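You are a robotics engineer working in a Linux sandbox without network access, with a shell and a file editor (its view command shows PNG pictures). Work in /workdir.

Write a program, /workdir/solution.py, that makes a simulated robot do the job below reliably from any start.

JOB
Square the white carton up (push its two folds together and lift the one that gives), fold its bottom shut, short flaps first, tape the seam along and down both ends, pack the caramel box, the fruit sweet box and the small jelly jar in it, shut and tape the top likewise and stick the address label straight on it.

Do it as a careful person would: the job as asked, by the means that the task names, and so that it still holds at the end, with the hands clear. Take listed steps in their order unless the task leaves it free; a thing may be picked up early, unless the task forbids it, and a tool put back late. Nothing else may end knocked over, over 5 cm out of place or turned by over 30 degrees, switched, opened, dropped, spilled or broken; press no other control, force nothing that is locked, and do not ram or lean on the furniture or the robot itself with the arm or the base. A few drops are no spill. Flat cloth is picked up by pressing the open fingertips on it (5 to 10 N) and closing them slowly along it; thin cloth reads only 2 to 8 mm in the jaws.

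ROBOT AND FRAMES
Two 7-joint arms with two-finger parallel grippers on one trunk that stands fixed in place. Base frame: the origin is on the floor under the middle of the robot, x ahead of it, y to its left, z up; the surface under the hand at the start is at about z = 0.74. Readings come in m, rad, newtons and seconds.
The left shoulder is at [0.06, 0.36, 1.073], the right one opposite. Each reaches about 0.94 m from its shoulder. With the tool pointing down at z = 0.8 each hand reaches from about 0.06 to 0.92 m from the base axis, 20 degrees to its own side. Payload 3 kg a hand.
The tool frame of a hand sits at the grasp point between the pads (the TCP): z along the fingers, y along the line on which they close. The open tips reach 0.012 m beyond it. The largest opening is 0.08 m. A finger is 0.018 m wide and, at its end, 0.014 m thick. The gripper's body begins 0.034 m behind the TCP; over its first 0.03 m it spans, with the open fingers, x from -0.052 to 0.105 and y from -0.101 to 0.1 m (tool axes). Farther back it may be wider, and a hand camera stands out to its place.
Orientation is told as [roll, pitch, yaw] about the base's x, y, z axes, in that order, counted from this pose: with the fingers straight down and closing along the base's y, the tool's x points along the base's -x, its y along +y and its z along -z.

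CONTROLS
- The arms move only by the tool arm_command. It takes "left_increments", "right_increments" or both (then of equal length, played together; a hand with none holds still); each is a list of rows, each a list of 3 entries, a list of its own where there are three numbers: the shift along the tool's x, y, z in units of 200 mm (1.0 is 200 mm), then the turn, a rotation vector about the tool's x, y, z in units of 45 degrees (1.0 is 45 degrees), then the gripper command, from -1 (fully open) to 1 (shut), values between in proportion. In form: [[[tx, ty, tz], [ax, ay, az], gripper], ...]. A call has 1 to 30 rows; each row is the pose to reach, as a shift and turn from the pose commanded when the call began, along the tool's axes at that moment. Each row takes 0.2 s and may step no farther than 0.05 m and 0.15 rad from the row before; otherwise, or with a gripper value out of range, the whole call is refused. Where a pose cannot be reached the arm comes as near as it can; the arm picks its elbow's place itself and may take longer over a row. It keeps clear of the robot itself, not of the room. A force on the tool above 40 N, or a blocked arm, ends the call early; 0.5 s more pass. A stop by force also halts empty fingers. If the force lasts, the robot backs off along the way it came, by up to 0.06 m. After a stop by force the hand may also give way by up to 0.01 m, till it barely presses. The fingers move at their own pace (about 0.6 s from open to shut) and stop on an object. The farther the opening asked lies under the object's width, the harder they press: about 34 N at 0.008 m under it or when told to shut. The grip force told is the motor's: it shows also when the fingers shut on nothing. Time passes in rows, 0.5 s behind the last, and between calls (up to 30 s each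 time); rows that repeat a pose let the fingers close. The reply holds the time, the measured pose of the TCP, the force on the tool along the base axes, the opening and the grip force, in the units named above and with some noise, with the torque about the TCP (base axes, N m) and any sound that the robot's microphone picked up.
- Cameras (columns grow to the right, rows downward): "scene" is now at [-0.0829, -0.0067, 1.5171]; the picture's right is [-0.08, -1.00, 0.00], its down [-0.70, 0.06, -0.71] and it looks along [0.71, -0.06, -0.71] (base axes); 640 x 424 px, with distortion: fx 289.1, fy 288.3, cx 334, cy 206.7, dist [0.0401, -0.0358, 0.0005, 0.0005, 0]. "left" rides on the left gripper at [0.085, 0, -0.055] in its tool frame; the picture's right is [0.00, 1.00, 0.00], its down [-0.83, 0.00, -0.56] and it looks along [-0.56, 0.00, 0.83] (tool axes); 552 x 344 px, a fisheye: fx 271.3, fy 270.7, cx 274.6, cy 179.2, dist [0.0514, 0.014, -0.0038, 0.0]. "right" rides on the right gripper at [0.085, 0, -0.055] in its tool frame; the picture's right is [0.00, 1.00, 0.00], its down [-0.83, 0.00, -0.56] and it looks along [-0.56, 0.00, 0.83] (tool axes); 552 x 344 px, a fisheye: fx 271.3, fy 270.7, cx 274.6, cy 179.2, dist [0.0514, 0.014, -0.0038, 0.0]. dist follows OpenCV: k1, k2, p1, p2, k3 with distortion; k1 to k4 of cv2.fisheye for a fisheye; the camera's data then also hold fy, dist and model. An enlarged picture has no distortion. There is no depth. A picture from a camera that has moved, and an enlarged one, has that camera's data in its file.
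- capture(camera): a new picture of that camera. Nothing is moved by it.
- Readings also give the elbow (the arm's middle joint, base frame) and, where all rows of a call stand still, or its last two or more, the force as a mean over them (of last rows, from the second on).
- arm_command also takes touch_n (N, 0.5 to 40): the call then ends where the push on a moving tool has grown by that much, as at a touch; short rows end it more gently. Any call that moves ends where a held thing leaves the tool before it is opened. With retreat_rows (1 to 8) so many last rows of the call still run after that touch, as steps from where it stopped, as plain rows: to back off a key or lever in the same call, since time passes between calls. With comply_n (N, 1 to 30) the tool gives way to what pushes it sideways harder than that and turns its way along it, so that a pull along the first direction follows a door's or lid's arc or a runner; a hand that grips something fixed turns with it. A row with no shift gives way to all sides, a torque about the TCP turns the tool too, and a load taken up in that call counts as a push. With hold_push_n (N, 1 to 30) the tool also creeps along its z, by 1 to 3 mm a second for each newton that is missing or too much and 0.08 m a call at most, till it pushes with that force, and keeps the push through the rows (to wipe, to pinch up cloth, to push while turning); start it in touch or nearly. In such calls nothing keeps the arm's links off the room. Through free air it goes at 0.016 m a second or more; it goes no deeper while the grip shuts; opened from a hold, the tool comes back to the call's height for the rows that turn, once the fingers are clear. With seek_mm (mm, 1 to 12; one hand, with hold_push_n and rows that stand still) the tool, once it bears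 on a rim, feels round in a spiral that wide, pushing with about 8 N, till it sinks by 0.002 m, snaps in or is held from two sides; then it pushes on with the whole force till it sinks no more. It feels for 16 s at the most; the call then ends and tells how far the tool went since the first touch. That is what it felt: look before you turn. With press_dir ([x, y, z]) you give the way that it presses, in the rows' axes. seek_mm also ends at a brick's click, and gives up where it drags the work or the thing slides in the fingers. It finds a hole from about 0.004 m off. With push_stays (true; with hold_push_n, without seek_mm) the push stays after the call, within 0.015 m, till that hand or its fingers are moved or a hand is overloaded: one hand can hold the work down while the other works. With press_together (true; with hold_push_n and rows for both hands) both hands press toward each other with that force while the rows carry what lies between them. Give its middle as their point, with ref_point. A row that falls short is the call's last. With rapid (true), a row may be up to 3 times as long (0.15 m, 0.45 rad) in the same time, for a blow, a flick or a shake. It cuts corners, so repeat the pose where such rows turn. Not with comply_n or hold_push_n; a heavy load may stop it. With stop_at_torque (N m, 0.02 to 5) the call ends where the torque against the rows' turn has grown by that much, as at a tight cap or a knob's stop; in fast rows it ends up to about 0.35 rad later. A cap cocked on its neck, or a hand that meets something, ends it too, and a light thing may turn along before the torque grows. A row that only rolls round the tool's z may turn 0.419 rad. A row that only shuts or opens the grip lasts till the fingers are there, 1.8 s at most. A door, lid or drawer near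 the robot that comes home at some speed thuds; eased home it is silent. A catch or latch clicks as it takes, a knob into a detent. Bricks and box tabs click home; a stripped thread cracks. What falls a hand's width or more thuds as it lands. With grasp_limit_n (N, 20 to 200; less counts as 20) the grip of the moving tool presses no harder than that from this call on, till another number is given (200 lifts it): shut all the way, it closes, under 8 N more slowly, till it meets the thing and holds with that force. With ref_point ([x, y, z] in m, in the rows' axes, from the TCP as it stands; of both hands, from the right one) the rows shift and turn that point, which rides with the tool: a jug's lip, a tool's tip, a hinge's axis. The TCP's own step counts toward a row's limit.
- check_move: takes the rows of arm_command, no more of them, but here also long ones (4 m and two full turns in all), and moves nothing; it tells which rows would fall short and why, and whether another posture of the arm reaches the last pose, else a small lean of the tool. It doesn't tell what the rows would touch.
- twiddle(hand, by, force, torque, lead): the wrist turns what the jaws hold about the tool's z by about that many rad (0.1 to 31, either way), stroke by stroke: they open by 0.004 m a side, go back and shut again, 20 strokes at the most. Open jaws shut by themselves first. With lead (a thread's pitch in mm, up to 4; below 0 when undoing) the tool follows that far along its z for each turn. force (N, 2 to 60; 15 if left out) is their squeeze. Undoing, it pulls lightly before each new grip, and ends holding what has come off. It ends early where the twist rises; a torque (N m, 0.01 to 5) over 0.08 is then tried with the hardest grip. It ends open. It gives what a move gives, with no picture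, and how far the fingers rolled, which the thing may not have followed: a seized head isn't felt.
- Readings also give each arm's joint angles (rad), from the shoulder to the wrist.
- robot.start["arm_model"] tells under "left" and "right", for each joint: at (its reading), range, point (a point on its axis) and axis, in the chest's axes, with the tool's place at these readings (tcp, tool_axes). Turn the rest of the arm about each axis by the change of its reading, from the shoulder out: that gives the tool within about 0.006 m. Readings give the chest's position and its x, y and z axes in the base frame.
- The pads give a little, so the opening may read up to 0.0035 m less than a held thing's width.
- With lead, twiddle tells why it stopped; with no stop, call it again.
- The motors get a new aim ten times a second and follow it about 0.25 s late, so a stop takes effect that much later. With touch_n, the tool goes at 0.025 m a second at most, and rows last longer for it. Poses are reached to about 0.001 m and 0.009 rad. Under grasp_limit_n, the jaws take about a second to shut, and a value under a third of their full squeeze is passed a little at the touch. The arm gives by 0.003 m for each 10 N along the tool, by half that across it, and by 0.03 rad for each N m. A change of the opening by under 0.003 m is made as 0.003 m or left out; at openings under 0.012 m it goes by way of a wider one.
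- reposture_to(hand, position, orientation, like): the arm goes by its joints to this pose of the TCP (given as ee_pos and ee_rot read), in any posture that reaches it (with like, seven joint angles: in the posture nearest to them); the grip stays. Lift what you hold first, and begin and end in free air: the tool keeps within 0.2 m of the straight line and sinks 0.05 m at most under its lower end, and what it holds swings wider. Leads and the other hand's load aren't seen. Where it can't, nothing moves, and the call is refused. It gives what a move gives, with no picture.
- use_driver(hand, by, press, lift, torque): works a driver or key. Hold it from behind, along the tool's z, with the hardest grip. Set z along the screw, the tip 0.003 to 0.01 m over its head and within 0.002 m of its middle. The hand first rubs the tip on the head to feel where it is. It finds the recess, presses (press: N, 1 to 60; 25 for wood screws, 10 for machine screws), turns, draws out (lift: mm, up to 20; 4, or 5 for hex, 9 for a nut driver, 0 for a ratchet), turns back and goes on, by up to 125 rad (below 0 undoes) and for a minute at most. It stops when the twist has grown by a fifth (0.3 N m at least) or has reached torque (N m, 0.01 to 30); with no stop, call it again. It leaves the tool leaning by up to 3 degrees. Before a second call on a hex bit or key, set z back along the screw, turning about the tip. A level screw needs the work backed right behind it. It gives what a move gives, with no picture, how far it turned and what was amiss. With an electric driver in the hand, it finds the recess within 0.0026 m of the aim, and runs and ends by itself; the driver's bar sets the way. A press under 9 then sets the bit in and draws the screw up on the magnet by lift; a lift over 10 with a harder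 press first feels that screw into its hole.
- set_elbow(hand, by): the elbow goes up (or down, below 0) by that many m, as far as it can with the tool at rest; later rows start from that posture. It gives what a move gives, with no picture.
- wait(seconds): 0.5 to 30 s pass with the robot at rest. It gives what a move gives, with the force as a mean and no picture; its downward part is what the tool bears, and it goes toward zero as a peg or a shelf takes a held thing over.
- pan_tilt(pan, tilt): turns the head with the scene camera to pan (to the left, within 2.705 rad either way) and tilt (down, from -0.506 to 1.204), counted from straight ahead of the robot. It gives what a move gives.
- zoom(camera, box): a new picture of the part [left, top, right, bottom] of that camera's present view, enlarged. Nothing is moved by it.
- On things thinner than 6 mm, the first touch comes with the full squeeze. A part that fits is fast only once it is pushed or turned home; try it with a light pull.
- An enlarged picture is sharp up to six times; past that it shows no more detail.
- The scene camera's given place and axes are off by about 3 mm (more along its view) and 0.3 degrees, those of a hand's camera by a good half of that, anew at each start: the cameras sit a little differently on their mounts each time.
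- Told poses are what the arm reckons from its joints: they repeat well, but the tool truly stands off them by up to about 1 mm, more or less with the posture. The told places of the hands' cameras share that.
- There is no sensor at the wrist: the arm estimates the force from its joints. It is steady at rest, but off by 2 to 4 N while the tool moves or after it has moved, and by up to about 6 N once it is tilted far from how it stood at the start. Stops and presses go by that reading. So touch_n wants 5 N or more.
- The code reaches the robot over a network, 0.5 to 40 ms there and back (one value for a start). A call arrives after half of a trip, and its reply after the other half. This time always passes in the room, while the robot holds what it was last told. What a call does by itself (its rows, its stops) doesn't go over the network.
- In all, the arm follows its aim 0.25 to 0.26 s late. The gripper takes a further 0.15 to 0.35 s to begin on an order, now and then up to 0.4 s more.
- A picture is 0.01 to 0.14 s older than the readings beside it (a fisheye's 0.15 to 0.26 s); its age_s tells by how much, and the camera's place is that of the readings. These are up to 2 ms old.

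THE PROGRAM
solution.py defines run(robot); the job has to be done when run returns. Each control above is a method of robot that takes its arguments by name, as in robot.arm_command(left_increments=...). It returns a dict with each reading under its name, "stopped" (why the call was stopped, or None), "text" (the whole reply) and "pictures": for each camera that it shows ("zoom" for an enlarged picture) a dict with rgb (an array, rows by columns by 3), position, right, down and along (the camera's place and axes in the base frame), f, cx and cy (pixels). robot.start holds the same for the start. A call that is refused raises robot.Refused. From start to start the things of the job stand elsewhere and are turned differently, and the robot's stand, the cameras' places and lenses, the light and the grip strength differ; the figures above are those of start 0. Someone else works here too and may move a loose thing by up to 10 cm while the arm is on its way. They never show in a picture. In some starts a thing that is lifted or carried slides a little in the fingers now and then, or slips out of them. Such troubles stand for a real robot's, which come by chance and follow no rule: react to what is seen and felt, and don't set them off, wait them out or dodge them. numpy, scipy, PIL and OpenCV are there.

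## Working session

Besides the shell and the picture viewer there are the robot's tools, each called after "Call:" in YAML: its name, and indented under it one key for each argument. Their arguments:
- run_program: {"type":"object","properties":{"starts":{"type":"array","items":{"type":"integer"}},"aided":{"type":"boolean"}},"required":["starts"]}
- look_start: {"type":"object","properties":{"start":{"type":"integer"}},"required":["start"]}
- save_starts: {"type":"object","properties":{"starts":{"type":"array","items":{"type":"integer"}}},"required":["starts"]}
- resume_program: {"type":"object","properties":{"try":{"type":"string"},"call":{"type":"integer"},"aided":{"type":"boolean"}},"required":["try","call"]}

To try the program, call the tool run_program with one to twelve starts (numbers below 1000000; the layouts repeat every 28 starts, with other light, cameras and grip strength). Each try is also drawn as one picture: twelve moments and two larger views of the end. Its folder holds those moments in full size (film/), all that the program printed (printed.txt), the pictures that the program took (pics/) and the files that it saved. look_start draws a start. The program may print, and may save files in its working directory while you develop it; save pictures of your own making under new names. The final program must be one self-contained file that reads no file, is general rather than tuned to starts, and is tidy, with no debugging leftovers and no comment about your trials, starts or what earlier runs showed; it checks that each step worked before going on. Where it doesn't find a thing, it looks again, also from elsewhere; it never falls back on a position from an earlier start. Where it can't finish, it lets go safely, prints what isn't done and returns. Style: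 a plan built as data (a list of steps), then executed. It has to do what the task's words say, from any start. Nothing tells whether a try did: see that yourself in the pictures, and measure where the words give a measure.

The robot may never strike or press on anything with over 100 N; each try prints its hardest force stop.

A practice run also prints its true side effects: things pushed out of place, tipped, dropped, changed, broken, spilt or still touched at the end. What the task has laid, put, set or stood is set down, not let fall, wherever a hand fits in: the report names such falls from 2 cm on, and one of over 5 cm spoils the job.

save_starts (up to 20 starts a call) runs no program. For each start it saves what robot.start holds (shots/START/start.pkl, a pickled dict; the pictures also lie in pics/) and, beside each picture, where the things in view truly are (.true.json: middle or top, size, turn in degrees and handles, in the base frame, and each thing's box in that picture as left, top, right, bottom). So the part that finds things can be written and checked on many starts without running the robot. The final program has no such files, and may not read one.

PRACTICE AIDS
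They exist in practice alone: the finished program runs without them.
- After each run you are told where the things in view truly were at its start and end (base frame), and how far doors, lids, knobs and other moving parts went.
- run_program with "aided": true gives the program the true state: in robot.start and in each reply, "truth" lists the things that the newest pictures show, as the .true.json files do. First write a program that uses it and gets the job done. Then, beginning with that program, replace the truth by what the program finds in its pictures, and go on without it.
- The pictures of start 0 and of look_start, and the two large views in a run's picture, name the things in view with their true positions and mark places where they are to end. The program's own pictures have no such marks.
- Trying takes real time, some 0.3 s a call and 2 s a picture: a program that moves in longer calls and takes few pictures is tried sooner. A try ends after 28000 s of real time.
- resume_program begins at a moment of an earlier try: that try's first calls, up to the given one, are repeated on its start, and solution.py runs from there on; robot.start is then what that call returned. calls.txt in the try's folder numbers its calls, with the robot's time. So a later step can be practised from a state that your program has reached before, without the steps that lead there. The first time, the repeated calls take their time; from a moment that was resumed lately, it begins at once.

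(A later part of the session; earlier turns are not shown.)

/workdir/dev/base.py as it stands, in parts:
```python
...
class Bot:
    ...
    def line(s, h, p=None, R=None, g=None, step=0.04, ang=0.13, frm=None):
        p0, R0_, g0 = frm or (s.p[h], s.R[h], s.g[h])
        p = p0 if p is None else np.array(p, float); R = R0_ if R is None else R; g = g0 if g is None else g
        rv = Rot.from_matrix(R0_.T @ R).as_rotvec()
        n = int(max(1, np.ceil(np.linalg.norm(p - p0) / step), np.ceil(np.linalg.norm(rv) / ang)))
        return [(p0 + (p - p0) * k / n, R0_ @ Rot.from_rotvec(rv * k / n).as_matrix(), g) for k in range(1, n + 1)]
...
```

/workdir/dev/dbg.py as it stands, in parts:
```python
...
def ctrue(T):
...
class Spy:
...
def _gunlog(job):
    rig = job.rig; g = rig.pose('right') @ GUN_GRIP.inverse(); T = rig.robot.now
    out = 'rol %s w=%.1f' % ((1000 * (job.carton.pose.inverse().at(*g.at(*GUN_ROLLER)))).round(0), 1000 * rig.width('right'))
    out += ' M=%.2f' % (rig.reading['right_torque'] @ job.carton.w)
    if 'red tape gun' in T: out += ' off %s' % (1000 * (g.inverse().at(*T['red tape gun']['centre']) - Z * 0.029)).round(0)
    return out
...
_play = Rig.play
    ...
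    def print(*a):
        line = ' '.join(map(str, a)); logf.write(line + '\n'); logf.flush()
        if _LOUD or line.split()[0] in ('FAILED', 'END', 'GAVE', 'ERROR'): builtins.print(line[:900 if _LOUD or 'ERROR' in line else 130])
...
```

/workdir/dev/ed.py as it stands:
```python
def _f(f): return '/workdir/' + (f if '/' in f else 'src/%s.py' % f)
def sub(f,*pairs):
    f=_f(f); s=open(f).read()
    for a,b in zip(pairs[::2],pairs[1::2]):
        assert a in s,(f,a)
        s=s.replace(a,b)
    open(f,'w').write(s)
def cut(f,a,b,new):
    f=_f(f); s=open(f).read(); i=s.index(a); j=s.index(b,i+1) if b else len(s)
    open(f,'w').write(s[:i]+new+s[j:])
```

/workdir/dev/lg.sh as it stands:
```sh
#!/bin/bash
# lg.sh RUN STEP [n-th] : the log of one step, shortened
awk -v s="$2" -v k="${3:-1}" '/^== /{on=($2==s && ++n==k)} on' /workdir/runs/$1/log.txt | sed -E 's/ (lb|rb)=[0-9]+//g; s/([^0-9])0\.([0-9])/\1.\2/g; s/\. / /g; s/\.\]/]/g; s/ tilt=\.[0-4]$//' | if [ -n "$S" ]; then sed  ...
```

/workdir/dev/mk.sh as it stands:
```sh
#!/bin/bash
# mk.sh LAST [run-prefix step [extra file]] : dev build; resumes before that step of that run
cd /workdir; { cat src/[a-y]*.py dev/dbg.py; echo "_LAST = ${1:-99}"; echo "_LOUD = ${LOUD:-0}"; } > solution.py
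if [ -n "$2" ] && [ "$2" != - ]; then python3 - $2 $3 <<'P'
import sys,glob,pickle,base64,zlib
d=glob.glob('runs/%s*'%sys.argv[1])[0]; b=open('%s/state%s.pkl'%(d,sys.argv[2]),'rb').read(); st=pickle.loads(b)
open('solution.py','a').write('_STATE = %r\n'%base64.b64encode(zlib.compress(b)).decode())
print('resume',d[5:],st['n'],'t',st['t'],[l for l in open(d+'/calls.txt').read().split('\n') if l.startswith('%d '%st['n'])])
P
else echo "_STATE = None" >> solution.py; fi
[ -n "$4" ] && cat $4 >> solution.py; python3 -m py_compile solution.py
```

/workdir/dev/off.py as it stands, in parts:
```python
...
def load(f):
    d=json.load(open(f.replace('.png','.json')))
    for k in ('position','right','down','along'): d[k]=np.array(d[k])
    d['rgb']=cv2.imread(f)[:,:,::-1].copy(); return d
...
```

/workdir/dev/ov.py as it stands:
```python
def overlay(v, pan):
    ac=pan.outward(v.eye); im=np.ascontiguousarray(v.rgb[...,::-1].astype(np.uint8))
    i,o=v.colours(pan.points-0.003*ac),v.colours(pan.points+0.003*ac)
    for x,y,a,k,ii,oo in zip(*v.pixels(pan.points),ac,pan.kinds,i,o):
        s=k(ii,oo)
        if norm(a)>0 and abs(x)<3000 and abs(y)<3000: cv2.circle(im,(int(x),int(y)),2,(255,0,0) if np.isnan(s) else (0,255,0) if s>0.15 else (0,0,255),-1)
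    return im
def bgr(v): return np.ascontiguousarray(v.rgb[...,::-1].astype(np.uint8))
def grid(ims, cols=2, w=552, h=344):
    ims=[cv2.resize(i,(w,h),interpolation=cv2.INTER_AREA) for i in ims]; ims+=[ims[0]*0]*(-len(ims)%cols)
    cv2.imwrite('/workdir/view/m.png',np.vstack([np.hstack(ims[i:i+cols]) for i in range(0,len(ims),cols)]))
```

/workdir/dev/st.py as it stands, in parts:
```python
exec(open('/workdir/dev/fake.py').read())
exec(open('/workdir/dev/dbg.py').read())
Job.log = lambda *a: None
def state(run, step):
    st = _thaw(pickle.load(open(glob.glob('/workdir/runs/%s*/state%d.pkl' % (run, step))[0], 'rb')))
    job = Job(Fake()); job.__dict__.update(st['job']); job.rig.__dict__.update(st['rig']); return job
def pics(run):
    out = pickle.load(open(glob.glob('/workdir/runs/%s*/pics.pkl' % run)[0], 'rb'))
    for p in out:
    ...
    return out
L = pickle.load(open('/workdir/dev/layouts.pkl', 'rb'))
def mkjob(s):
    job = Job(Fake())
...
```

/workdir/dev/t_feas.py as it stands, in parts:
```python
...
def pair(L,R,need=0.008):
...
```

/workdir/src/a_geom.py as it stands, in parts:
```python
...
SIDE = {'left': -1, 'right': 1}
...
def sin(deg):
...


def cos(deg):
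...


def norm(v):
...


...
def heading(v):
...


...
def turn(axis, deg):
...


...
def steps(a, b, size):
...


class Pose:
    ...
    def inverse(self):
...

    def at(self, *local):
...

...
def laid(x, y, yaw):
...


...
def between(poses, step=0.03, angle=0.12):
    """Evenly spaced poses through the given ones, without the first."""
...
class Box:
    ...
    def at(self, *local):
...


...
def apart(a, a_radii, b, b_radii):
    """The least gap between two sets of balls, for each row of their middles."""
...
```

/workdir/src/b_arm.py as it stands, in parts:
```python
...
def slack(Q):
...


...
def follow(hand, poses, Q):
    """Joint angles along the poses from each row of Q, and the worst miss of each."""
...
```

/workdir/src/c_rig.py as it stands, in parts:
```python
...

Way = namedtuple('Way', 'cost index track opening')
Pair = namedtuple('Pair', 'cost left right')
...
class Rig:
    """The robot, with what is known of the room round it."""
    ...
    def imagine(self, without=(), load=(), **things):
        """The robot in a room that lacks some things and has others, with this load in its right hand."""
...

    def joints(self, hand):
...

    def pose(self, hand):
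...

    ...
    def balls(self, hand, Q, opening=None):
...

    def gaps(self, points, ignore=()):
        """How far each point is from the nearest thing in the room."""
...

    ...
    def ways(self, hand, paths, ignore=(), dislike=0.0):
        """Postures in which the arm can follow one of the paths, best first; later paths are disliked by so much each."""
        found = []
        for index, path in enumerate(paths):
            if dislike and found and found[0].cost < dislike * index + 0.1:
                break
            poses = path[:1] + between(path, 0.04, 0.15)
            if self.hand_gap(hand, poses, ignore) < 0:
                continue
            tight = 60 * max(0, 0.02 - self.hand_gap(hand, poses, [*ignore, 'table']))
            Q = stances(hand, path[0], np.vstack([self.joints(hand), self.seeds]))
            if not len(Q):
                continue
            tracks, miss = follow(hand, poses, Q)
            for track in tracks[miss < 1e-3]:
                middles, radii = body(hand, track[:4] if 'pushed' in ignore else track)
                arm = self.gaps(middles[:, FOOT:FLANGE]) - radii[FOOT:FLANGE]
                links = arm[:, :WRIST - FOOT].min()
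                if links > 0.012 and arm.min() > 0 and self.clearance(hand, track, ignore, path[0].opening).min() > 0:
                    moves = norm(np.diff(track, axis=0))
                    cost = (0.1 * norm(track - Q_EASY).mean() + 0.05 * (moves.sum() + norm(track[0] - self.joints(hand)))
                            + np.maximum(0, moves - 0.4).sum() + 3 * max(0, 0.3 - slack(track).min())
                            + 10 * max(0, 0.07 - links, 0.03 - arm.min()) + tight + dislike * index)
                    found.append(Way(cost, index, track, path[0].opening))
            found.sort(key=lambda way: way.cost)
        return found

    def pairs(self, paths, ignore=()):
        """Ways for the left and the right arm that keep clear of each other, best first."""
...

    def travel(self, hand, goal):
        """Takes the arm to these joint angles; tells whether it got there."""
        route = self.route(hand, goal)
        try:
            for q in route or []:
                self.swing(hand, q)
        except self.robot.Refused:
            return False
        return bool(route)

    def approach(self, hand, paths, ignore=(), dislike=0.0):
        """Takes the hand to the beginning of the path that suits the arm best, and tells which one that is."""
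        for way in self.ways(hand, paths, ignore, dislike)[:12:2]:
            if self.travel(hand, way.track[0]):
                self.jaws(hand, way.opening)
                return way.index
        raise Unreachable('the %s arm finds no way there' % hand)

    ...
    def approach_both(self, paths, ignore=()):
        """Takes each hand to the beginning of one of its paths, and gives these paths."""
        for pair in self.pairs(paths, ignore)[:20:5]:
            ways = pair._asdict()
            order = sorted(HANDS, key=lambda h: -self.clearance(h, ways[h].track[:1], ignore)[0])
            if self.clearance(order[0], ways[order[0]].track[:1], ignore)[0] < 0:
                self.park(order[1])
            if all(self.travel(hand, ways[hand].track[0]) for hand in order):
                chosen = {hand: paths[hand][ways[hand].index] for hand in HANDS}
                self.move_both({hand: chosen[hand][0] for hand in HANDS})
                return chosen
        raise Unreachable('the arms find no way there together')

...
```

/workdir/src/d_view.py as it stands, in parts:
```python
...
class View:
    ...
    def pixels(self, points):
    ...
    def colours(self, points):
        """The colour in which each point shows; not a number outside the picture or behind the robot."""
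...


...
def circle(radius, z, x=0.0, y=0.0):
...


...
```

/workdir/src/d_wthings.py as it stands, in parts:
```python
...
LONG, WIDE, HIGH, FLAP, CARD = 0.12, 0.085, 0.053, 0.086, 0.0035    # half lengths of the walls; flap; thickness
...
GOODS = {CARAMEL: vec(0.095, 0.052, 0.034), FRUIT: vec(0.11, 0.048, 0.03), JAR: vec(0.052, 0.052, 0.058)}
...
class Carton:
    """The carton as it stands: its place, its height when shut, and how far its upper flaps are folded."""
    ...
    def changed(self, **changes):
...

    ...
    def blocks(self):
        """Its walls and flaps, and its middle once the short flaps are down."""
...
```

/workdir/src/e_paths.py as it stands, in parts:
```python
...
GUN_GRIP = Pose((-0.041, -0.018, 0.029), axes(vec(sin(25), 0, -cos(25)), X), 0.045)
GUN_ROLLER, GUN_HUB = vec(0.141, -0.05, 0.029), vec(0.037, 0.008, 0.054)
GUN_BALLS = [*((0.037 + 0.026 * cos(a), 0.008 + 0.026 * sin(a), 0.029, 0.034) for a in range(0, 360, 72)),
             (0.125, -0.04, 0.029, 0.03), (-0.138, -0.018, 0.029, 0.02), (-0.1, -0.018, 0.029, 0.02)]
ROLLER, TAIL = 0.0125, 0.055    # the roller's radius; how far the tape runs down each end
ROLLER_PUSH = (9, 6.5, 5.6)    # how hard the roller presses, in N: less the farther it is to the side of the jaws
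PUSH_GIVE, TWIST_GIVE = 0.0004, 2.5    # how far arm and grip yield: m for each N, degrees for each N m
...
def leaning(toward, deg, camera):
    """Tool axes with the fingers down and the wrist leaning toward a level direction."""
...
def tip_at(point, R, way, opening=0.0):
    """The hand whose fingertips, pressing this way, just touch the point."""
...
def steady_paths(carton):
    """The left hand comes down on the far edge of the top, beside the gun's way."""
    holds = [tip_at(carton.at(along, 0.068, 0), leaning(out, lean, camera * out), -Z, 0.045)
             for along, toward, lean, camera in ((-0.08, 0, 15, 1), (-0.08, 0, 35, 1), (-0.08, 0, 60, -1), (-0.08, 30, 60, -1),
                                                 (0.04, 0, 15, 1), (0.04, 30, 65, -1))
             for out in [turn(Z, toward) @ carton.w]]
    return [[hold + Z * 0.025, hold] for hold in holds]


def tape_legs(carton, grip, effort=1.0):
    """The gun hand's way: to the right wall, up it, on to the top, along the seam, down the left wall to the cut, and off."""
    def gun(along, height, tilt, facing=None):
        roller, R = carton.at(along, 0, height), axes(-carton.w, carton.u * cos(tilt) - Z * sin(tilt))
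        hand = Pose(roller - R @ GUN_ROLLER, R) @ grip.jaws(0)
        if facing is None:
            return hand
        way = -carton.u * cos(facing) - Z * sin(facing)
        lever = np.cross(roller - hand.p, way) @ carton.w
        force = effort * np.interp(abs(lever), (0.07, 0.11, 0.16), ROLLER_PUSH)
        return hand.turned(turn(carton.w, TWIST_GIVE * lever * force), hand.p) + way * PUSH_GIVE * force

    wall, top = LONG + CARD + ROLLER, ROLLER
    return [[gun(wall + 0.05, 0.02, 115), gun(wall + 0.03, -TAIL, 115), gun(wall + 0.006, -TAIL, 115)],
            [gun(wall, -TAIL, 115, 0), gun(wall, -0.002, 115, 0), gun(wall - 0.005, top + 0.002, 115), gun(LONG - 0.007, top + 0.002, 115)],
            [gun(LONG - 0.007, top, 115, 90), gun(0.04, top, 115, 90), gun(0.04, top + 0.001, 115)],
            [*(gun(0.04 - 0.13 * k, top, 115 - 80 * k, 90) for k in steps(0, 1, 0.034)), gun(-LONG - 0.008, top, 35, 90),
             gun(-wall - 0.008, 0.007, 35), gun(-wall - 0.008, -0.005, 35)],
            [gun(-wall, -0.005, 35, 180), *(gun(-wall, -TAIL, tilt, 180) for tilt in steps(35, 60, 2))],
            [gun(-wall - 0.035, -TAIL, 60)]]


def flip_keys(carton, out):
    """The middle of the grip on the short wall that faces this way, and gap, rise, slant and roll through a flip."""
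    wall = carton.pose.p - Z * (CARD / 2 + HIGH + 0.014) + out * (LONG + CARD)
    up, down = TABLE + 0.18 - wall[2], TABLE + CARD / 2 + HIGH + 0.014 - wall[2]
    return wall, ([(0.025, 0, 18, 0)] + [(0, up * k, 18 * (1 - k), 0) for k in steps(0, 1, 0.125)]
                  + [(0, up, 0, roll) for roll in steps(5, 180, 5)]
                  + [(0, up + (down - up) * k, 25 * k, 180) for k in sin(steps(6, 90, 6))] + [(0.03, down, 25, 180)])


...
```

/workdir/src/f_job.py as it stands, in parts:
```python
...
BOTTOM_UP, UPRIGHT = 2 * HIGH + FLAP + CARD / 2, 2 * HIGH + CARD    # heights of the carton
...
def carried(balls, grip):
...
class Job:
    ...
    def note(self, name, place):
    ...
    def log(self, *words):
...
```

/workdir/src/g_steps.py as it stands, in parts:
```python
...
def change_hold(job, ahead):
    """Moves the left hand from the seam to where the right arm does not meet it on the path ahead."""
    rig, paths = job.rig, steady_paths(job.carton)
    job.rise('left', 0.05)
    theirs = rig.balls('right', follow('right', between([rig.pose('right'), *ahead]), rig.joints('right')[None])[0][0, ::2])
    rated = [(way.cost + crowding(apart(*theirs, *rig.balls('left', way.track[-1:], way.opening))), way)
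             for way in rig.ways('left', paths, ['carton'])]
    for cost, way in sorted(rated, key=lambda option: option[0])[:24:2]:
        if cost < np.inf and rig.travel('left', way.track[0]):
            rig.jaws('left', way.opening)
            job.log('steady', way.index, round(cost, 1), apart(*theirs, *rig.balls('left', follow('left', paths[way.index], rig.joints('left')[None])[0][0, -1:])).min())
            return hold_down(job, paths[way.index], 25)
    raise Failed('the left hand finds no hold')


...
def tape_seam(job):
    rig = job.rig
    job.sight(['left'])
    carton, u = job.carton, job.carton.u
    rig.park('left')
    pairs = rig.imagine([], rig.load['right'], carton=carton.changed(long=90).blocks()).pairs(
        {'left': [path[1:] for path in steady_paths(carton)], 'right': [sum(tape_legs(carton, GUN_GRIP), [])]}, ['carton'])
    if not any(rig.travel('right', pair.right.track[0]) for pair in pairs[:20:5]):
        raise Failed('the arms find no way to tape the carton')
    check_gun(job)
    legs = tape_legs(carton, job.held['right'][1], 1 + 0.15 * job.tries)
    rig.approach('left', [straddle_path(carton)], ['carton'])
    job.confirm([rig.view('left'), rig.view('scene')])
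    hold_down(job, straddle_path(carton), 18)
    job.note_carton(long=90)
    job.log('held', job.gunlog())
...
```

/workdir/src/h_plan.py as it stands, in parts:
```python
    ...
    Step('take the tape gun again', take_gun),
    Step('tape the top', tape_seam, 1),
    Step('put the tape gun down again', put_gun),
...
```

```bash
cd /workdir && export OMP_NUM_THREADS=1 && cat > /tmp/e.py <<'E'
exec(open('dev/ed.py').read())
cut('e_paths', "    wall, top = LONG + CARD + ROLLER, ROLLER\n", "def flip_keys", '''    wall, top, (first, last) = LONG + CARD + ROLLER, ROLLER, GUN_TILTS
    return [[gun(wall + 0.05, 0.02, first), gun(wall + 0.03, -TAIL, first), gun(wall + 0.006, -TAIL, first)],
            [gun(wall, -TAIL, first, 0), gun(wall, -0.002, first, 0), gun(wall - 0.005, top + 0.002, first), gun(LONG - 0.007, top + 0.002, first)],
            [gun(LONG - 0.007, top, first, 90), gun(0.04, top, first, 90), gun(0.04, top + 0.001, first)],
            [*(gun(0.04 - 0.13 * k, top, first + (45 - first) * k, 90) for k in steps(0, 1, 0.034)), gun(-LONG - 0.008, top, 45, 90),
             gun(-wall - 0.008, 0.007, 45), *(gun(-wall - 0.008, 0.007, tilt) for tilt in steps(43, last, 2)), gun(-wall - 0.008, -0.005, last)],
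            [gun(-wall, -0.005, last, 180), *(gun(-wall, -TAIL, tilt, 180) for tilt in steps(last, 60, 2))],
            [gun(-wall - 0.035, -TAIL, 60)]]


''')
sub('e_paths', "ROLLER_PUSH = ", "GUN_TILTS = (115, 35)    # how steeply the gun points down at the right wall and at the left one\nROLLER_PUSH = ")
E
python3 /tmp/e.py; cat > /tmp/t1.py <<'E'
exec(open('/workdir/dev/st.py').read())
import sys
job=mkjob(0); rig0=job.rig.imagine([*GOODS,'flat carton','tape gun','label'])
gun=carried(GUN_BALLS, GUN_GRIP)
for tilts in eval(sys.argv[1]):
    GUN_TILTS=tilts; out=[]
    for place in ((.59,.04,-57),(.54,.02,-57),(.64,.1,-57),(.57,.05,-53),(.59,.04,-65),(.59,.04,-45),(.59,-.05,-57)):
        o=[]
        for height in (BOTTOM_UP,UPRIGHT):
            shut=Carton(place,height,90,90); legs=tape_legs(shut,GUN_GRIP)
            t=rig0.imagine([],gun,carton=shut.blocks())
            w=t.ways('right',[sum(legs,[])],['carton','arm'])
            p=t.pairs({'left':[p[1:] for p in steady_paths(shut)],'right':[sum(legs,[])]},['carton']) if w else []
            o.append(('%.1f'%w[0].cost if w else '-')+'/'+('%.1f'%p[0].cost if p else '-'))
        out.append(' '.join(o))
    print(tilts,' | '.join(out))
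E
python3 /tmp/t1.py "[(115,35),(115,20),(125,20)]" & python3 /tmp/t1.py "[(115,10),(115,0),(125,35)]"; wait
```

```text
(115, 35) 0.7/1.5 0.7/1.5 | 0.7/1.8 0.7/1.7 | 0.7/2.0 0.8/1.9 | 0.7/1.5 0.9/1.8 | 0.7/2.0 1.0/1.8 | 0.9/1.7 1.6/2.3 | 0.9/1.8 0.9/1.7
(115, 20) 0.7/2.0 0.8/1.5 | 0.8/2.1 0.8/2.1 | 0.7/2.0 0.9/2.0 | 0.7/2.1 0.9/2.0 | 0.7/2.0 1.0/1.9 | 1.0/1.7 1.6/2.4 | 0.9/1.8 0.9/1.7
(125, 20) 0.8/2.1 1.1/1.9 | 0.8/2.1 0.9/2.2 | 0.8/2.0 1.2/2.3 | 1.0/2.4 1.3/2.5 | 0.8/2.0 1.2/2.1 | 1.5/2.2 -/- | 1.4/2.2 1.7/2.5
(115, 10) 0.8/- 0.8/1.7 | 0.8/- 0.8/- | 0.7/- 0.9/2.1 | 0.8/2.1 0.9/2.2 | 0.8/- 1.0/1.9 | 1.0/2.0 1.6/2.4 | 1.0/1.8 0.9/1.7
(115, 0) 0.8/- 0.8/- | 0.8/- 0.8/- | 0.7/2.0 0.9/2.1 | 0.8/2.1 0.9/- | 0.8/2.0 1.0/2.3 | 1.0/1.9 1.7/2.4 | 1.0/1.8 0.9/1.7
(125, 35) 0.8/1.6 1.1/1.9 | 0.7/1.9 0.8/1.8 | 0.8/2.1 1.1/2.2 | 1.0/1.7 1.3/2.3 | 0.7/2.0 1.2/2.0 | 1.4/2.2 -/- | 1.3/2.3 1.7/2.4
```

```bash
cd /workdir && export OMP_NUM_THREADS=1 && cat > /tmp/e.py <<'E'
exec(open('dev/ed.py').read())
sub('e_paths', "GUN_TILTS = (115, 35)", "GUN_TILTS = (118, 18)")
sub('dev/dbg.py', "    out += ' M=%.2f' %", "    out += ' G=%.0f' % rig.reading['right_grasp_force']\n    out += ' M=%.2f' %")
E
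python3 /tmp/e.py; cat > /tmp/x.py <<'E'
def _play3(rig, paths, aimed=None, **o):
    if not (aimed and o): return _play(rig, paths, aimed, **o)
    P = paths['right']; job = rig.robot.job; n = 4 if P[-1].p[2] < P[0].p[2] + 0.08 and len(P) < 60 else 30
    for i in range(0, len(P), n):
        r = _play(rig, {'right': P[i:i + n]}, aimed, **o); aimed = P[i:i + n][-1]
        job.log('rolled', (1000 * job.carton.pose.inverse().at(*(aimed @ GUN_GRIP.inverse()).at(*GUN_ROLLER))).round()[::2], job.gunlog(), rig.robot.note[-30:] if 'heard' in rig.robot.note else '')
        if r: return r
    return False
Rig.play = _play3
_TRIES = 1
E
dev/mk.sh 13 069_start23 11 /tmp/x.py;  S=1 dev/lg.sh 069_start9 14;  S=1 dev/lg.sh 069_start9 14 2; S=1 dev/lg.sh 069_start15 22;  S=1 W=330 dev/lg.sh 069_start11 21 | tail -4; S=1 W=330 dev/lg.sh 069_start11 27 | tail -4; grep -h -E " (folded|out|lowered) " runs/069_start{2,15,20,1}/log.txt | sed -E 's/ th=.*//; s/ F \[[^]]*\] \[[^]]*\]//; s/\(.[a-z]., -[0-9]{3}[^)]*\)//g; s/, / /g'
```

```text
resume 069_start23 180 t 392.2 ['180 392.2 s arm_command']
== 14 turn the carton upright #250 t=540 real 716
#254 sight [.571 .051] [-54 -.1 1.7 -.6 -.6 14.1] .69 ERR -2,1/-.5
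#254 sight [.571 .051] [-53.9 -.2 1.7 -.6 -.7 13.4] .67 ERR -2,1/-.5
#265 confirm [.583 .054] [-52.8 -2.3 .1 -.5 -8.1 -5.6] .51 ERR 9,4/.7
FAILED 14 #265 the carton has moved ['close_in', 'confirm']
== 14 turn the carton upright #273 t=571 real 747
#279 sight [.571 .05 ] [-53.9 -.1 1.6 -.9 -.6 2.1] .66 ERR -2,-0/-.5
#279 sight [.571 .049] [-54 0 1.6 -1 -.4 2.5] .67 ERR -2,-0/-.5
#290 confirm [.582 .054] [-52.7 -2.3 .3 -.8 -5.9 -6.7] .48 ERR 9,4/.7
FAILED 14 #290 the carton has moved ['close_in', 'confirm']
== 22 put the tape gun down again #450 t=953 real 1255
  !SLIP #457 red tape gun [ 35 -17  17] [  3 -72 140] -73.0 0
  STOP #457 stopped (right hand): the held thing left the tool; the commanded pose is now the measured one
  reposture off by 1.21
FAILED 22 #457 the right arm was stopped on its way ['put', 'approach', 'travel']
  !SLIP #458 red tape gun [  3 -72 140] [-344 -136   70] -73.0 0
  find tape gun [  .814  -.296 -62.139] .74 .62 ERR 1,-1/10.9
#407 rolled [41 14] -.0 rol [41 -0 14] w=22.1 M=-.11 off [ 2 -0 -0] F [-2 -2 18] [ 0 0 -7] bt=91 lt=100 rt=102
#412 steady 2 .8 .0265 F [ 0 -1 1] [ 1 1 -6] bt=91 lt=100 rt=102
  NOTE #415 right hand out of reach, approached as far as the arm can: row 12 (row 12: joint 6 at its end (1 is at the shoulder); short by .005 m and .017 rad) right joints allow a ([(49, 46, 160), (49, 45, 165), (49, 55, 167)], [.019, .838, .182, 1.482, .559, 1.642, .616], [-.569, .653, 1.086, 2.323, -.072, -.571, -.29])
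FAILED 21 #415 an arm cannot follow its path ['roll', '_play2', 'play']
  find label [ .539 -.348 -6.611] .73 .95 ERR -3,0/.4
#528 benches (1, 0) F [-1 -0 -0] [ 0 1 -1]
  NOTE #530 right hand out of reach, approached as far as the arm can: row 11 (row 11: joint 5 at its end (1 is at the shoulder); short by .004 m and .0 rad) right joints allow a t ([(3, 3, 472), (3, 1, 516), (3, 2, 519)], [-.312, -.908, -.201, 2.615, -.161, 1.422, -.41], [-1.189, .49, 1.086, 2.747, -2.857, .862, -2.142])
FAILED 27 #530 an arm cannot follow its path ['move', '_play2', 'play']
#195 folded 165 lb=159 rb=168
#214 folded 90 bb=87 fb=86 lb=98 rb=103
#333 lowered -0.0012 lb=98 rb=94
#337 out [('c' 21 31 28 16)  ] lb=98 rb=95
#358 lowered -0.002 lb=93 rb=94
#362 out [('c' 31 33 26 13) ('f' -24 -20 27 19) ] lb=93
#400 lowered -0.0017 lb=92 rb=93
#404 out [('c' 25 32 25 8) ('f' -41 -21 24 1) ('s' 16 -46 36 7)] lb=91 rb=91
#423 folded 150 lt=136 rt=164
#444 folded 15 bt=12 ft=20 lt=82 rt=99
#466 folded 150 ft=6 lt=138 rt=168
#485 folded 90 bt=87 ft=86 lt=90 rt=102
#140 folded 165 lb=162 rb=170
#160 folded 85 bb=85 fb=87 lb=100 rb=104 bt=2
#300 lowered -0.0019 lb=98 rb=93
#304 out [('c' 23 30 26 11)  ] rb=92
#327 lowered -0.0017 lb=93 rb=92
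#331 out [('c' 30 31 24 7) ('f' -28 -18 22 8) ]
#352 lowered -0.0025
#356 out [('c' 29 29 24 6) ('f' -35 -21 22 0) ('s' 17 -50 35 4)]
#375 folded 150 lt=138 rt=163
#396 folded 85 bt=87 ft=85 lt=90 rt=97
#133 folded 165 lb=166 rb=164
#153 folded 90 bb=86 fb=88 lb=102 rb=101
#276 lowered -0.0002 lb=100 rb=95
#280 out [('c' 21 32 28 16)  ] lb=99 rb=96
#301 lowered 0.0215 lb=98 rb=91
#316 lowered 0.0002 lb=94
#320 out [('c' 28 31 24 6) ('f' -29 -21 22 7) ]
#339 lowered 0.0007
#343 out [('c' 28 31 24 6) ('f' -32 -21 22 3) ('s' 17 -52 35 5)]
#360 folded 165 lt=164 rt=164
#379 folded 90 bt=87 ft=88 lt=101 rt=101
#193 folded 165 lb=169 rb=163
#213 folded 85 bb=86 fb=88 lb=104 rb=100
#334 lowered -0.0013 lb=101 rb=94
#338 out [('c' 23 33 27 14)  ] lb=101 rb=94
#360 lowered -0.0013 lb=93 rb=92
#364 out [('c' 30 30 24 8) ('f' -31 -21 23 0) ]
#384 lowered -0.0021 rb=91
#388 out [('c' 25 30 23 5) ('f' -36 -24 22 0) ('s' 17 -52 35 5)]
#407 folded 165 lt=167 rt=164
#429 folded 85 bt=87 ft=86 lt=103 rt=101
```

Call:
resume_program:
  try: "069_start23"
  call: 180
  aided: true

```text
start 23: the program ran to its end; ended at 425 s after 18 calls; force stops 0; side effects: none; picture: runs/070_start23/film.png
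truly, at the start (base frame, m): white carton middle [0.632, 0.153, 0.742], turned -80.0 degrees; caramel box middle [0.644, 0.353, 0.757], turned -37.0 degrees; white carton inside top [0.586, 0.144, 0.828], turned -80.0 degrees; fruit sweet box middle [0.562, 0.469, 0.755], turned 99.0 degrees; small jelly jar middle [0.737, 0.413, 0.769], turned -138.0 degrees; address label middle [0.741, -0.358, 0.815], turned -100.0 degrees; white carton back bottom flap middle [0.569, -0.032, 0.752], turned to 0.0 degrees (shut 90.0, open 0.0); white carton back wall middle [0.663, -0.014, 0.752], turned to 178.0 degrees (shut 90.0, open 0.0); white carton front bottom flap middle [0.538, 0.135, 0.742], turned to 0.0 degrees (shut 90.0, open 0.0); white carton left bottom flap middle [0.535, 0.171, 0.749], turned to 0.0 degrees (shut 90.0, open 0.0); white carton left wall middle [0.626, 0.187, 0.749], turned to 2.0 degrees (shut 90.0, open 0.0); white carton back top flap middle [0.758, 0.003, 0.752], turned to 0.0 degrees (shut 90.0, open 0.0); white carton front top flap middle [0.727, 0.17, 0.742], turned to 0.0 degrees (shut 90.0, open 0.0); white carton left top flap middle [0.717, 0.204, 0.749], turned to 0.0 degrees (shut 90.0, open 0.0); red tape gun middle [0.807, -0.164, 0.769], turned 3.0 degrees
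truly, at the end (base frame, m): white carton middle [0.522, 0.052, 0.879], turned -58.0 degrees; caramel box middle [0.452, 0.686, 0.757], turned 10.0 degrees; white carton inside top [0.595, 0.099, 0.926], turned -58.0 degrees; fruit sweet box middle [0.517, 0.598, 0.755], turned -170.0 degrees; small jelly jar middle [0.76, 0.743, 0.769], turned -127.0 degrees; address label middle [0.741, -0.358, 0.815], turned -100.0 degrees
truly, parts that move: white carton back bottom flap turns from 90 (shut) to 0 (open) degrees: 0 at the start, -2.8 to 85.7 on the way, 42 at the end; white carton back wall turns from 90 (shut) to 0 (open) degrees: 178 at the start, 45 to 178 on the way, 90.9 at the end; white carton front bottom flap turns from 90 (shut) to 0 (open) degrees: 0 at the start, 0 to 85.6 on the way, 42.2 at the end; white carton left bottom flap turns from 90 (shut) to 0 (open) degrees: 0 at the start, 0 to 169.3 on the way, 103.8 at the end; white carton left wall turns from 90 (shut) to 0 (open) degrees: 2 at the start, 2 to 135 on the way, 89.1 at the end; white carton back top flap turns from 90 (shut) to 0 (open) degrees: 0 at the start, 0 to 0.9 on the way, 0.3 at the end; white carton front top flap turns from 90 (shut) to 0 (open) degrees: 0 at the start, 0 to 1.1 on the way, 1.1 at the end; white carton left top flap turns from 90 (shut) to 0 (open) degrees: 0 at the start, 0 to 0 on the way, -0 at the end
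FAILED 11 #184 the arms find no way to tape the carton []
GAVE UP
END #198 real 37
```

```bash
cd /workdir && export OMP_NUM_THREADS=1 && cat > /tmp/t1.py <<'E'
exec(open('/workdir/dev/st.py').read())
job=state('069_start11',21); P=[p for p in pics('069_start11') if p['tag']=='tape the top' and p['cam']=='right']
GUN_TILTS=(115,35)
for p in P:
    q=np.array(p['q'][1]); c=ctrue(p['T']); carton=Carton((*c[0][:2],heading(c[1][:,0])%180-180),UPRIGHT,90,90); legs=tape_legs(carton,GUN_GRIP)
    path=sum(legs,[]); tr,miss=follow('right',between(path,0.02,0.1),q[None]); tr=tr[0]
    print(carton.place.round(3), q.round(2), 'miss',miss,'min slack',slack(tr).min().round(2), tr[slack(tr).argmin()].round(2))
    t=job.rig.imagine([],job.rig.load['right'],carton=carton.blocks())
    for w in t.ways('right',[path],['carton','arm'])[:12:2]: print('   ',round(w.cost,2),w.track[0].round(2),slack(w.track).min().round(2))
job=state('069_start23',11); carton=job.carton.changed(long=90); print(carton.place)
t=job.rig.imagine([],job.rig.load['right'],carton=carton.blocks())
GUN_TILTS=(118,18)
path=sum(tape_legs(carton,GUN_GRIP),[])
R=t.ways('right',[path],['carton','arm']); print([round(w.cost,1) for w in R])
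res=[]
for along,side,toward,lean,camera in product((-0.08,0,0.08),(1,),(-60,-30,0,30),(15,35,50,65),(1,-1)):
    out=turn(Z,toward)@carton.w*side
    hold=tip_at(carton.at(along,0.068*side,0),leaning(out,lean,camera*out),-Z,0.045)
    Ls=t.ways('left',[[hold]],['carton','arm'])
    best=(-1,)
    for r in R[:16:3]:
        b=t.balls('right',r.track[len(r.track)//3::2],0)
        for l in Ls[:16:3]:
            g=apart(*b,*t.balls('left',l.track[-1:],l.opening)).min()
            best=max(best,(round(min(g,0.05),3),-round(l.cost+r.cost,1)))
    res.append((best,along,side,toward,lean,camera))
for r in sorted(res,reverse=True)[:14]: print(*map(float,r[0]),r[1:])
E
python3 /tmp/t1.py
```

```text
[  0.582   0.032 -54.042] [-1.    1.23  1.25  1.92 -1.37 -0.01  0.49] miss [0.0124] min slack 0.0 [-0.45  0.62  0.75  2.21 -0.66 -0.58  0.37]
    0.83 [-1.02  1.33  1.31  1.9  -1.43  0.07  0.49] 0.26
    0.98 [-0.75  1.    0.97  1.54 -2.32 -0.35  1.74] 0.22
    1.03 [-0.73  0.97  0.92  1.57 -2.18 -0.37  1.62] 0.21
    1.19 [-0.68  0.91  0.81  1.62 -1.92 -0.42  1.42] 0.15
    1.33 [-0.76  1.04  1.05  1.49 -2.58 -0.34  1.96] 0.11
    1.61 [-1.08  1.64  1.5   1.9  -1.68  0.35  0.5 ] 0.0
[  0.582   0.032 -54.042] [-1.02  1.29  1.28  1.92 -1.4   0.04  0.49] miss [0.0002] min slack 0.27 [-0.95  1.45  1.23  1.83 -2.03  0.04  1.02]
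    0.83 [-1.02  1.33  1.31  1.9  -1.43  0.07  0.49] 0.26
    0.98 [-0.75  1.    0.97  1.54 -2.32 -0.35  1.74] 0.22
    1.03 [-0.73  0.97  0.92  1.57 -2.18 -0.37  1.62] 0.21
    1.19 [-0.68  0.91  0.81  1.62 -1.92 -0.42  1.42] 0.15
    1.33 [-0.76  1.04  1.05  1.49 -2.58 -0.34  1.96] 0.11
    1.61 [-1.08  1.64  1.5   1.9  -1.68  0.35  0.5 ] 0.0
[  0.5958   0.0986 -57.8195]
[np.float64(0.7), np.float64(0.7), np.float64(0.9), np.float64(0.9), np.float64(1.0), np.float64(1.0), np.float64(1.2), np.float64(1.3), np.float64(1.4), np.float64(1.5), np.float64(1.6), np.float64(1.7)]
0.008 -1.1 (-0.08, 1, 30, 50, 1)
0.007 -0.9 (-0.08, 1, 30, 50, -1)
0.003 -1.1 (-0.08, 1, 30, 65, 1)
0.002 -0.9 (-0.08, 1, 0, 50, -1)
0.001 -1.0 (0, 1, 30, 50, -1)
0.001 -1.0 (-0.08, 1, 30, 65, -1)
0.001 -1.1 (-0.08, 1, 0, 50, 1)
-0.002 -1.0 (0, 1, 30, 65, -1)
-0.006 -1.1 (0, 1, 30, 50, 1)
-0.008 -1.1 (-0.08, 1, 30, 35, 1)
-0.01 -1.1 (-0.08, 1, 0, 35, 1)
-0.011 -1.1 (0.08, 1, 30, 50, 1)
-0.011 -1.1 (0, 1, 30, 65, 1)
-0.012 -1.1 (-0.08, 1, 0, 65, 1)
```

```bash
cd /workdir && export OMP_NUM_THREADS=1 && cat > /tmp/e.py <<'E'
exec(open('dev/ed.py').read())
sub('e_paths', "GUN_TILTS = (118, 18)", "GUN_TILTS = (115, 20)",
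 "(-0.08, 0, 60, -1), (-0.08, 30, 60, -1),\n", "(-0.08, 0, 55, -1), (-0.08, 30, 50, -1),\n",
 "(0.04, 0, 15, 1), (0.04, 30, 65, -1))", "(-0.08, 30, 45, 1), (0.04, 0, 15, 1), (0.04, 30, 60, -1))")
sub('c_rig',
 "Way = namedtuple('Way', 'cost index track opening')", "Way = namedtuple('Way', 'cost index track poses opening')",
 """                            + 10 * max(0, 0.07 - links, 0.03 - arm.min()) + tight + dislike * index)
                    found.append(Way(cost, index, track, path[0].opening))""",
 """                            + 10 * max(0, 0.07 - links, 0.03 - arm.min()) + tight + dislike * index
                            + 0.4 * (norm(Q[miss > 1e-3] - track[0]) < 0.3).any())
                    found.append(Way(cost, index, track, poses, path[0].opening))""",
 """    def travel(self, hand, goal):
        \"\"\"Takes the arm to these joint angles; tells whether it got there.\"\"\"
        route = self.route(hand, goal)
""", """    def travel(self, hand, way):
        \"\"\"Takes the arm to the beginning of a way; tells whether it got there, in a posture from which it can go on.\"\"\"
        route = self.route(hand, way.track[0])
""",
 "        return bool(route)\n", "        return bool(route) and follow(hand, way.poses, self.joints(hand)[None])[1][0] < 0.002\n",
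 "if self.travel(hand, way.track[0]):", "if self.travel(hand, way):",
 "self.travel(hand, ways[hand].track[0])", "self.travel(hand, ways[hand])")
sub('g_steps', "rig.travel('left', way.track[0])", "rig.travel('left', way)", "rig.travel('right', pair.right.track[0])", "rig.travel('right', pair.right)")
E
python3 /tmp/e.py; grep -n "travel(" src/* dev/dry*.py | cut -c1-120; cat >> /tmp/x.py <<'E'
def crowding(gaps): return 40 * max(0, 0.04 - gaps.min()) if gaps.min() > 0.0 else np.inf
E
dev/mk.sh 13 069_start23 11 /tmp/x.py
```

```text
src/c_rig.py:210:    def travel(self, hand, way):
src/c_rig.py:223:            if self.travel(hand, way):
src/c_rig.py:244:            if all(self.travel(hand, ways[hand]) for hand in order):
src/g_steps.py:459:        if cost < np.inf and rig.travel('left', way):
src/g_steps.py:488:    if not any(rig.travel('right', pair.right) for pair in pairs[:20:5]):
resume 069_start23 180 t 392.2 ['180 392.2 s arm_command']
```

Call:
resume_program:
  try: "069_start23"
  call: 180
  aided: true

```text
start 23: the program ran to its end; ended at 557 s after 92 calls; force stops 0; side effects: none; picture: runs/071_start23/film.png
truly, at the start (base frame, m): white carton middle [0.632, 0.153, 0.742], turned -80.0 degrees; caramel box middle [0.644, 0.353, 0.757], turned -37.0 degrees; white carton inside top [0.586, 0.144, 0.828], turned -80.0 degrees; fruit sweet box middle [0.562, 0.469, 0.755], turned 99.0 degrees; small jelly jar middle [0.737, 0.413, 0.769], turned -138.0 degrees; address label middle [0.741, -0.358, 0.815], turned -100.0 degrees; white carton back bottom flap middle [0.569, -0.032, 0.752], turned to 0.0 degrees (shut 90.0, open 0.0); white carton back wall middle [0.663, -0.014, 0.752], turned to 178.0 degrees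 (shut 90.0, open 0.0); white carton front bottom flap middle [0.538, 0.135, 0.742], turned to 0.0 degrees (shut 90.0, open 0.0); white carton left bottom flap middle [0.535, 0.171, 0.749], turned to 0.0 degrees (shut 90.0, open 0.0); white carton left wall middle [0.626, 0.187, 0.749], turned to 2.0 degrees (shut 90.0, open 0.0); white carton back top flap middle [0.758, 0.003, 0.752], turned to 0.0 degrees (shut 90.0, open 0.0); white carton front top flap middle [0.727, 0.17, 0.742], turned to 0.0 degrees (shut 90.0, open 0.0); white carton left top flap middle [0.717, 0.204, 0.749], turned to 0.0 degrees (shut 90.0, open 0.0); red tape gun middle [0.807, -0.164, 0.769], turned 3.0 degrees
truly, at the end (base frame, m): white carton middle [0.523, 0.053, 0.879], turned -57.0 degrees; caramel box middle [0.452, 0.686, 0.757], turned 10.0 degrees; white carton inside top [0.596, 0.099, 0.926], turned -57.0 degrees; fruit sweet box middle [0.517, 0.598, 0.755], turned -170.0 degrees; small jelly jar middle [0.76, 0.743, 0.769], turned -127.0 degrees; address label middle [0.741, -0.358, 0.815], turned -100.0 degrees
truly, parts that move: white carton back bottom flap turns from 90 (shut) to 0 (open) degrees: 0 at the start, 0 to 90.7 on the way, 90.7 at the end; white carton back wall turns from 90 (shut) to 0 (open) degrees: 178 at the start, 90.9 to 178 on the way, 90.9 at the end; white carton front bottom flap turns from 90 (shut) to 0 (open) degrees: 0 at the start, 0 to 90.9 on the way, 90.8 at the end; white carton left bottom flap turns from 90 (shut) to 0 (open) degrees: 0 at the start, 0 to 103.8 on the way, 103.8 at the end; white carton left wall turns from 90 (shut) to 0 (open) degrees: 2 at the start, 2 to 89.1 on the way, 89.1 at the end; white carton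 back top flap turns from 90 (shut) to 0 (open) degrees: 0 at the start, 0 to 1.4 on the way, 1.2 at the end; white carton front top flap turns from 90 (shut) to 0 (open) degrees: 0 at the start, 0 to 1.2 on the way, 0.3 at the end; white carton left top flap turns from 90 (shut) to 0 (open) degrees: 0 at the start, 0 to 0 on the way, -0 at the end
FAILED 13 #268 the tape does not cover the seam and both ends []
GAVE UP
END #272 real 220
```

```bash
cd /workdir && S=1 W=170 dev/lg.sh 071_start23 11 | sed -E 's/ F \[[^]]*\]/ F/; s/ off / /; s/ [fb]b=91//g' | tail -n +4; S=1 dev/lg.sh 071_start23 13
```

```text
#193 confirm [.597 .096] [-57.5 -1.8 -0 1.3 -2.2 -2.4] .84 ERR 1,-1/.1 bb=42 fb=42
#195 held rol [186 -0 20] w=22.0 G=21 M=.02 [ 0 -1 -1] F [ 2 0 -0] bb=86 fb=87
#197 bear .0038 rol [133 -1 -53] w=22.0 G=21 M=-.54 [-0 -1 -2] F [ 6 2 -0]
#198 bear .0044 rol [130 -1 -53] w=22.3 G=21 M=-.49 [-1 0 -2] F [ 8 -1 -2]
#199 rolled [124 -36] rol [129 -0 -39] w=22.6 G=21 M=-.45 [-1 0 -2] F [ 4 1 -3]
#200 rolled [124 -16] rol [129 -0 -20] w=22.6 G=21 M=-.58 [-1 0 -2] F [ 4 0 -3]
#201 rolled [124 3] rol [128 -1 0] w=22.6 G=21 M=-.51 [-1 0 -1] .047, -6.109] heard: snap, rip F [ 5 1 -2]
#202 rolled [127 15] rol [127 -1 15] w=22.0 G=21 M=-.06 [ 0 -0 -2] F [ 1 2 -2]
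#203 rolled [109 15] rol [109 -1 15] w=22.0 G=21 M=.01 [ 1 -1 -2] F [ 2 1 -1]
#204 bear .0023 rol [111 -1 11] w=22.0 G=21 M=.66 [-0 -1 -2] F [4 1 5]
#205 bear .0024 rol [111 -1 8] w=22.3 G=22 M=.68 [ 1 -1 -1] F [4 1 7]
#206 rolled [99 5] rol [96 -1 8] w=22.3 G=21 M=.78 [ 1 -2 -1] of: [1.047, -6.109] heard: rip F [3 1 5]
#207 rolled [80 5] rol [77 -1 8] w=22.6 G=21 M=.75 [ 0 -2 -1] of: [1.047, -6.283] heard: rip F [4 0 6]
#208 rolled [60 5] rol [58 -1 8] w=22.6 G=21 M=.77 [ 0 -2 -1] of: [.873, -6.283] heard: rip F [4 3 5]
#209 rolled [41 5] rol [38 -1 7] w=22.6 G=21 M=.74 [ 1 -2 -1] of: [.873, -6.283] heard: rip F [3 1 4]
#210 rolled [36 12] rol [35 -0 11] w=22.0 G=21 M=.13 [ 1 -1 -1] F [ 1 0 -0]
#215 steady 3 1.6 .0073 F [1 0 2]
#218 rolled [-3 7] rol [-4 -1 10] w=22.6 G=21 M=.63 [ 1 -3 -0] 1.047, -6.283] heard: rip, rip F [4 2 8]
#219 rolled [-52 7] rol [-50 -0 12] w=22.0 G=21 M=-.26 [-0 -0 -1] 1.222, -5.061] heard: rip, rip F [ 4 2 11]
#220 rolled [-98 5] rol [-95 -1 8] w=22.3 G=21 M=-.41 [-2 1 -1] 1.396, -4.712] heard: rip, rip F [4 1 6]
#221 rolled [-149 5] rol [-149 -1 4] w=22.3 G=21 M=.53 [-1 -2 -0] of: [1.571, -4.538] heard: rip F [2 2 1]
#222 rolled [-149 -7] rol [-150 -1 -8] w=22.3 G=20 M=.57 [ 0 -2 0] F [2 2 0]
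#223 bear .0047 rol [-136 -1 -3] w=22.3 G=21 M=.66 [-0 -2 -0] F [-0 2 -1]
#224 bear .0049 rol [-134 -1 -4] w=22.6 G=21 M=.88 [ 0 -2 -0] F [-3 2 0]
#225 rolled [-130 -16] rol [-133 -1 -17] w=22.9 G=21 M=.81 [-0 -3 0] of: [1.571, -4.538] heard: rip F [-2 2 1]
#226 rolled [-130 -34] rol [-133 -1 -36] w=22.9 G=21 M=.90 [-0 -3 -0] of: [1.571, -4.538] heard: rip F [-2 1 1]
#227 rolled [-130 -52] rol [-133 -1 -54] w=22.9 G=21 M=.90 [ 0 -3 0] F [-4 4 2]
#228 rolled [-130 -52] rol [-132 -1 -55] w=22.9 G=21 M=.98 [ 0 -3 0] F [-1 2 0]
#229 rolled [-130 -52] rol [-131 -1 -54] w=22.9 G=22 M=.98 [-0 -3 0] F [-2 4 1]
#230 rolled [-129 -52] rol [-131 -0 -55] w=22.9 G=21 M=.77 [ 1 -3 -0] F [-1 1 -1]
#231 rolled [-129 -52] rol [-130 -0 -53] w=22.9 G=21 M=.84 [-0 -4 0] F [ 1 2 -0]
#232 rolled [-129 -52] rol [-130 -1 -53] w=22.9 G=21 M=.71 [ 0 -3 0] F [ 0 3 -0]
#233 rolled [-128 -53] rol [-129 0 -54] w=22.9 G=21 M=.73 [ 1 -3 0] F [ 0 0 -0]
#234 rolled [-128 -53] rol [-129 -1 -54] w=22.9 G=21 M=.70 [-0 -3 1] f: [1.222, -4.887] heard: snap F [-2 2 -0]
#235 rolled [-127 -53] rol [-130 -2 -54] w=22.9 G=21 M=.73 [ 0 -3 -0] F [-4 2 1]
#236 rolled [-127 -54] rol [-133 -2 -53] w=23.2 G=21 M=.84 [ 1 -4 -0] F [-7 3 4]
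#237 rolled [-126 -54] rol [-133 -1 -52] w=23.9 G=21 M=.84 [-0 -5 0] F [-7 3 6]
== 13 check the bottom tape #256 t=536 real 202
#264 sight [.596 .099] [-57.5 -.3 1.3 -1.4 2.8 2.1] .77 ERR -0,1/-.1
#266 tape 1.0926946 F [ 0 -0 1] [-0 -1 2]
#268 tape -.0070976317 F [ 1 -2 1] [ 0 -1 3]
FAILED 13 #268 the tape does not cover the seam and both ends []
GAVE UP
END #272 real 220
```

```bash
cd /workdir && export OMP_NUM_THREADS=1; cat > dev/tp.py <<'E'
exec(open('/workdir/dev/st.py').read())
import sys
# unrolled tape pictures: left wall | top | right wall
rows=[]
for run in sys.argv[1:]:
    P=[p for p in pics(run) if p['tag'].startswith('check the') and 'tape' in p['tag'] and p['cam']!='scene']
    cur=[]
    for p in P:
        c=ctrue(p['T']); yaw=heading(c[1][:,0])%180-180; carton=Carton((*c[0][:2],yaw),BOTTOM_UP if 'bottom' in p['tag'] else UPRIGHT,90,90)
        v=p['view']; s=SIDE[p['cam']]
        if v.eye[2]-carton.pose.p[2]>0.22: continue
        a=np.arange(0,0.21,0.001); w=np.arange(-0.05,0.05,0.001)
        pts=carton.pose.p+s*np.minimum(a,LONG+CARD)[None,:,None]*carton.u-np.maximum(0,a-LONG-CARD)[None,:,None]*Z-w[:,None,None]*carton.w
        im=np.ascontiguousarray(np.nan_to_num(v.colours(pts))[...,::-1].astype(np.uint8))
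        for d in (0,30,50): cv2.line(im,(123+d,0),(123+d,12),(255,0,0),1)
        im=np.ascontiguousarray(im[:,::s]); cv2.putText(im,'%s %s'%(run[-2:],p['tag'][10:13]),(80,96),0,0.4,(0,0,255))
        if s<0 and len(rows)%2: rows.append(im*0)
        rows.append(im)
grid(rows,min(len(rows),4),210,100)
E
python3 dev/tp.py 071_start23 069_start20 069_start1 069_start10 069_start15 069_start2 069_start11 069_start9
```

```text
(no output)
```

View /workdir/view/m.png

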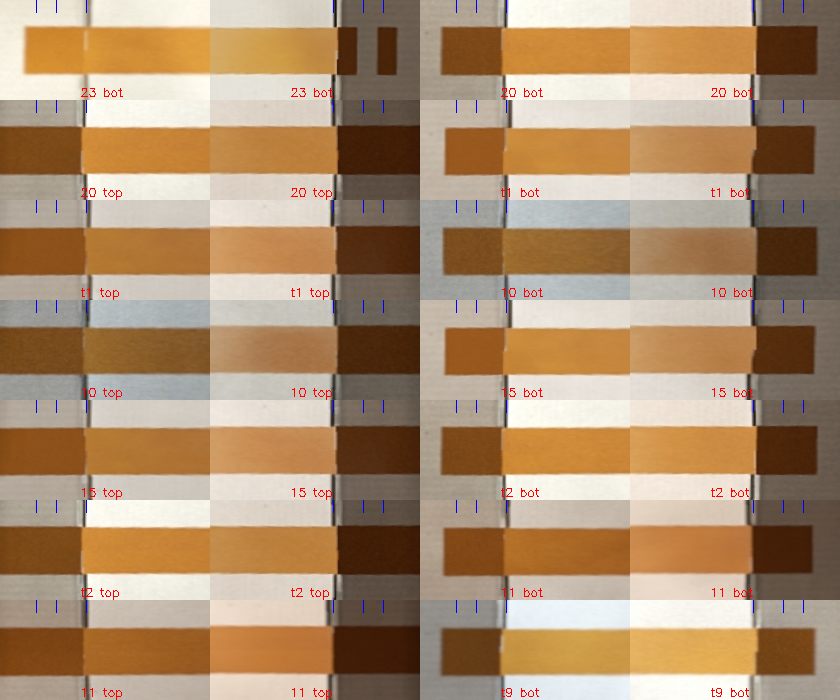

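```bash
cd /workdir && export OMP_NUM_THREADS=1; cat > /tmp/t1.py <<'E'
exec(open('/workdir/dev/st.py').read())
ims=[]
for run in ('069_start1','069_start20'):
  for p in [p for p in pics(run) if 'gun' in p['tag'] and p['cam']=='right' and p['op'][1]>0.03][-1:]:
    t=p['T']['red tape gun']; g=laid(*t['centre'][:2],t['yaw'])
    xs=np.arange(-0.06,0.17,0.0005); ys=np.arange(0.07,-0.08,-0.0005)
    pts=g.p+Z*0.056+xs[None,:,None]*g.R[:,0]+ys[:,None,None]*g.R[:,1]
    v=p['view']; x,y=v.pixels(pts); im=cv2.remap(bgr(v),x.astype(np.float32),y.astype(np.float32),cv2.INTER_CUBIC)
    im=(255*(im/255.)**0.6).astype(np.uint8)
    px=lambda x,y:(int((x+0.06)/0.0005),int((0.07-y)/0.0005))
    for t in (60,70,80,90):
        cv2.circle(im,px(0.141-0.055*sin(t)-0.0125*cos(t),-0.05+0.055*cos(t)-0.0125*sin(t)),2,(0,255,0),-1)
    cv2.circle(im,px(0.141,-0.05),25,(255,255,0),1); cv2.circle(im,px(0.037,0.008),108,(255,255,0),1)
    print(g.inverse().at(*v.eye).round(3)); ims.append(im)
grid(ims,2,460,300)
E
python3 /tmp/t1.py
```

```text
[-0.02  -0.058  0.28 ]
[-0.006 -0.017  0.212]
```

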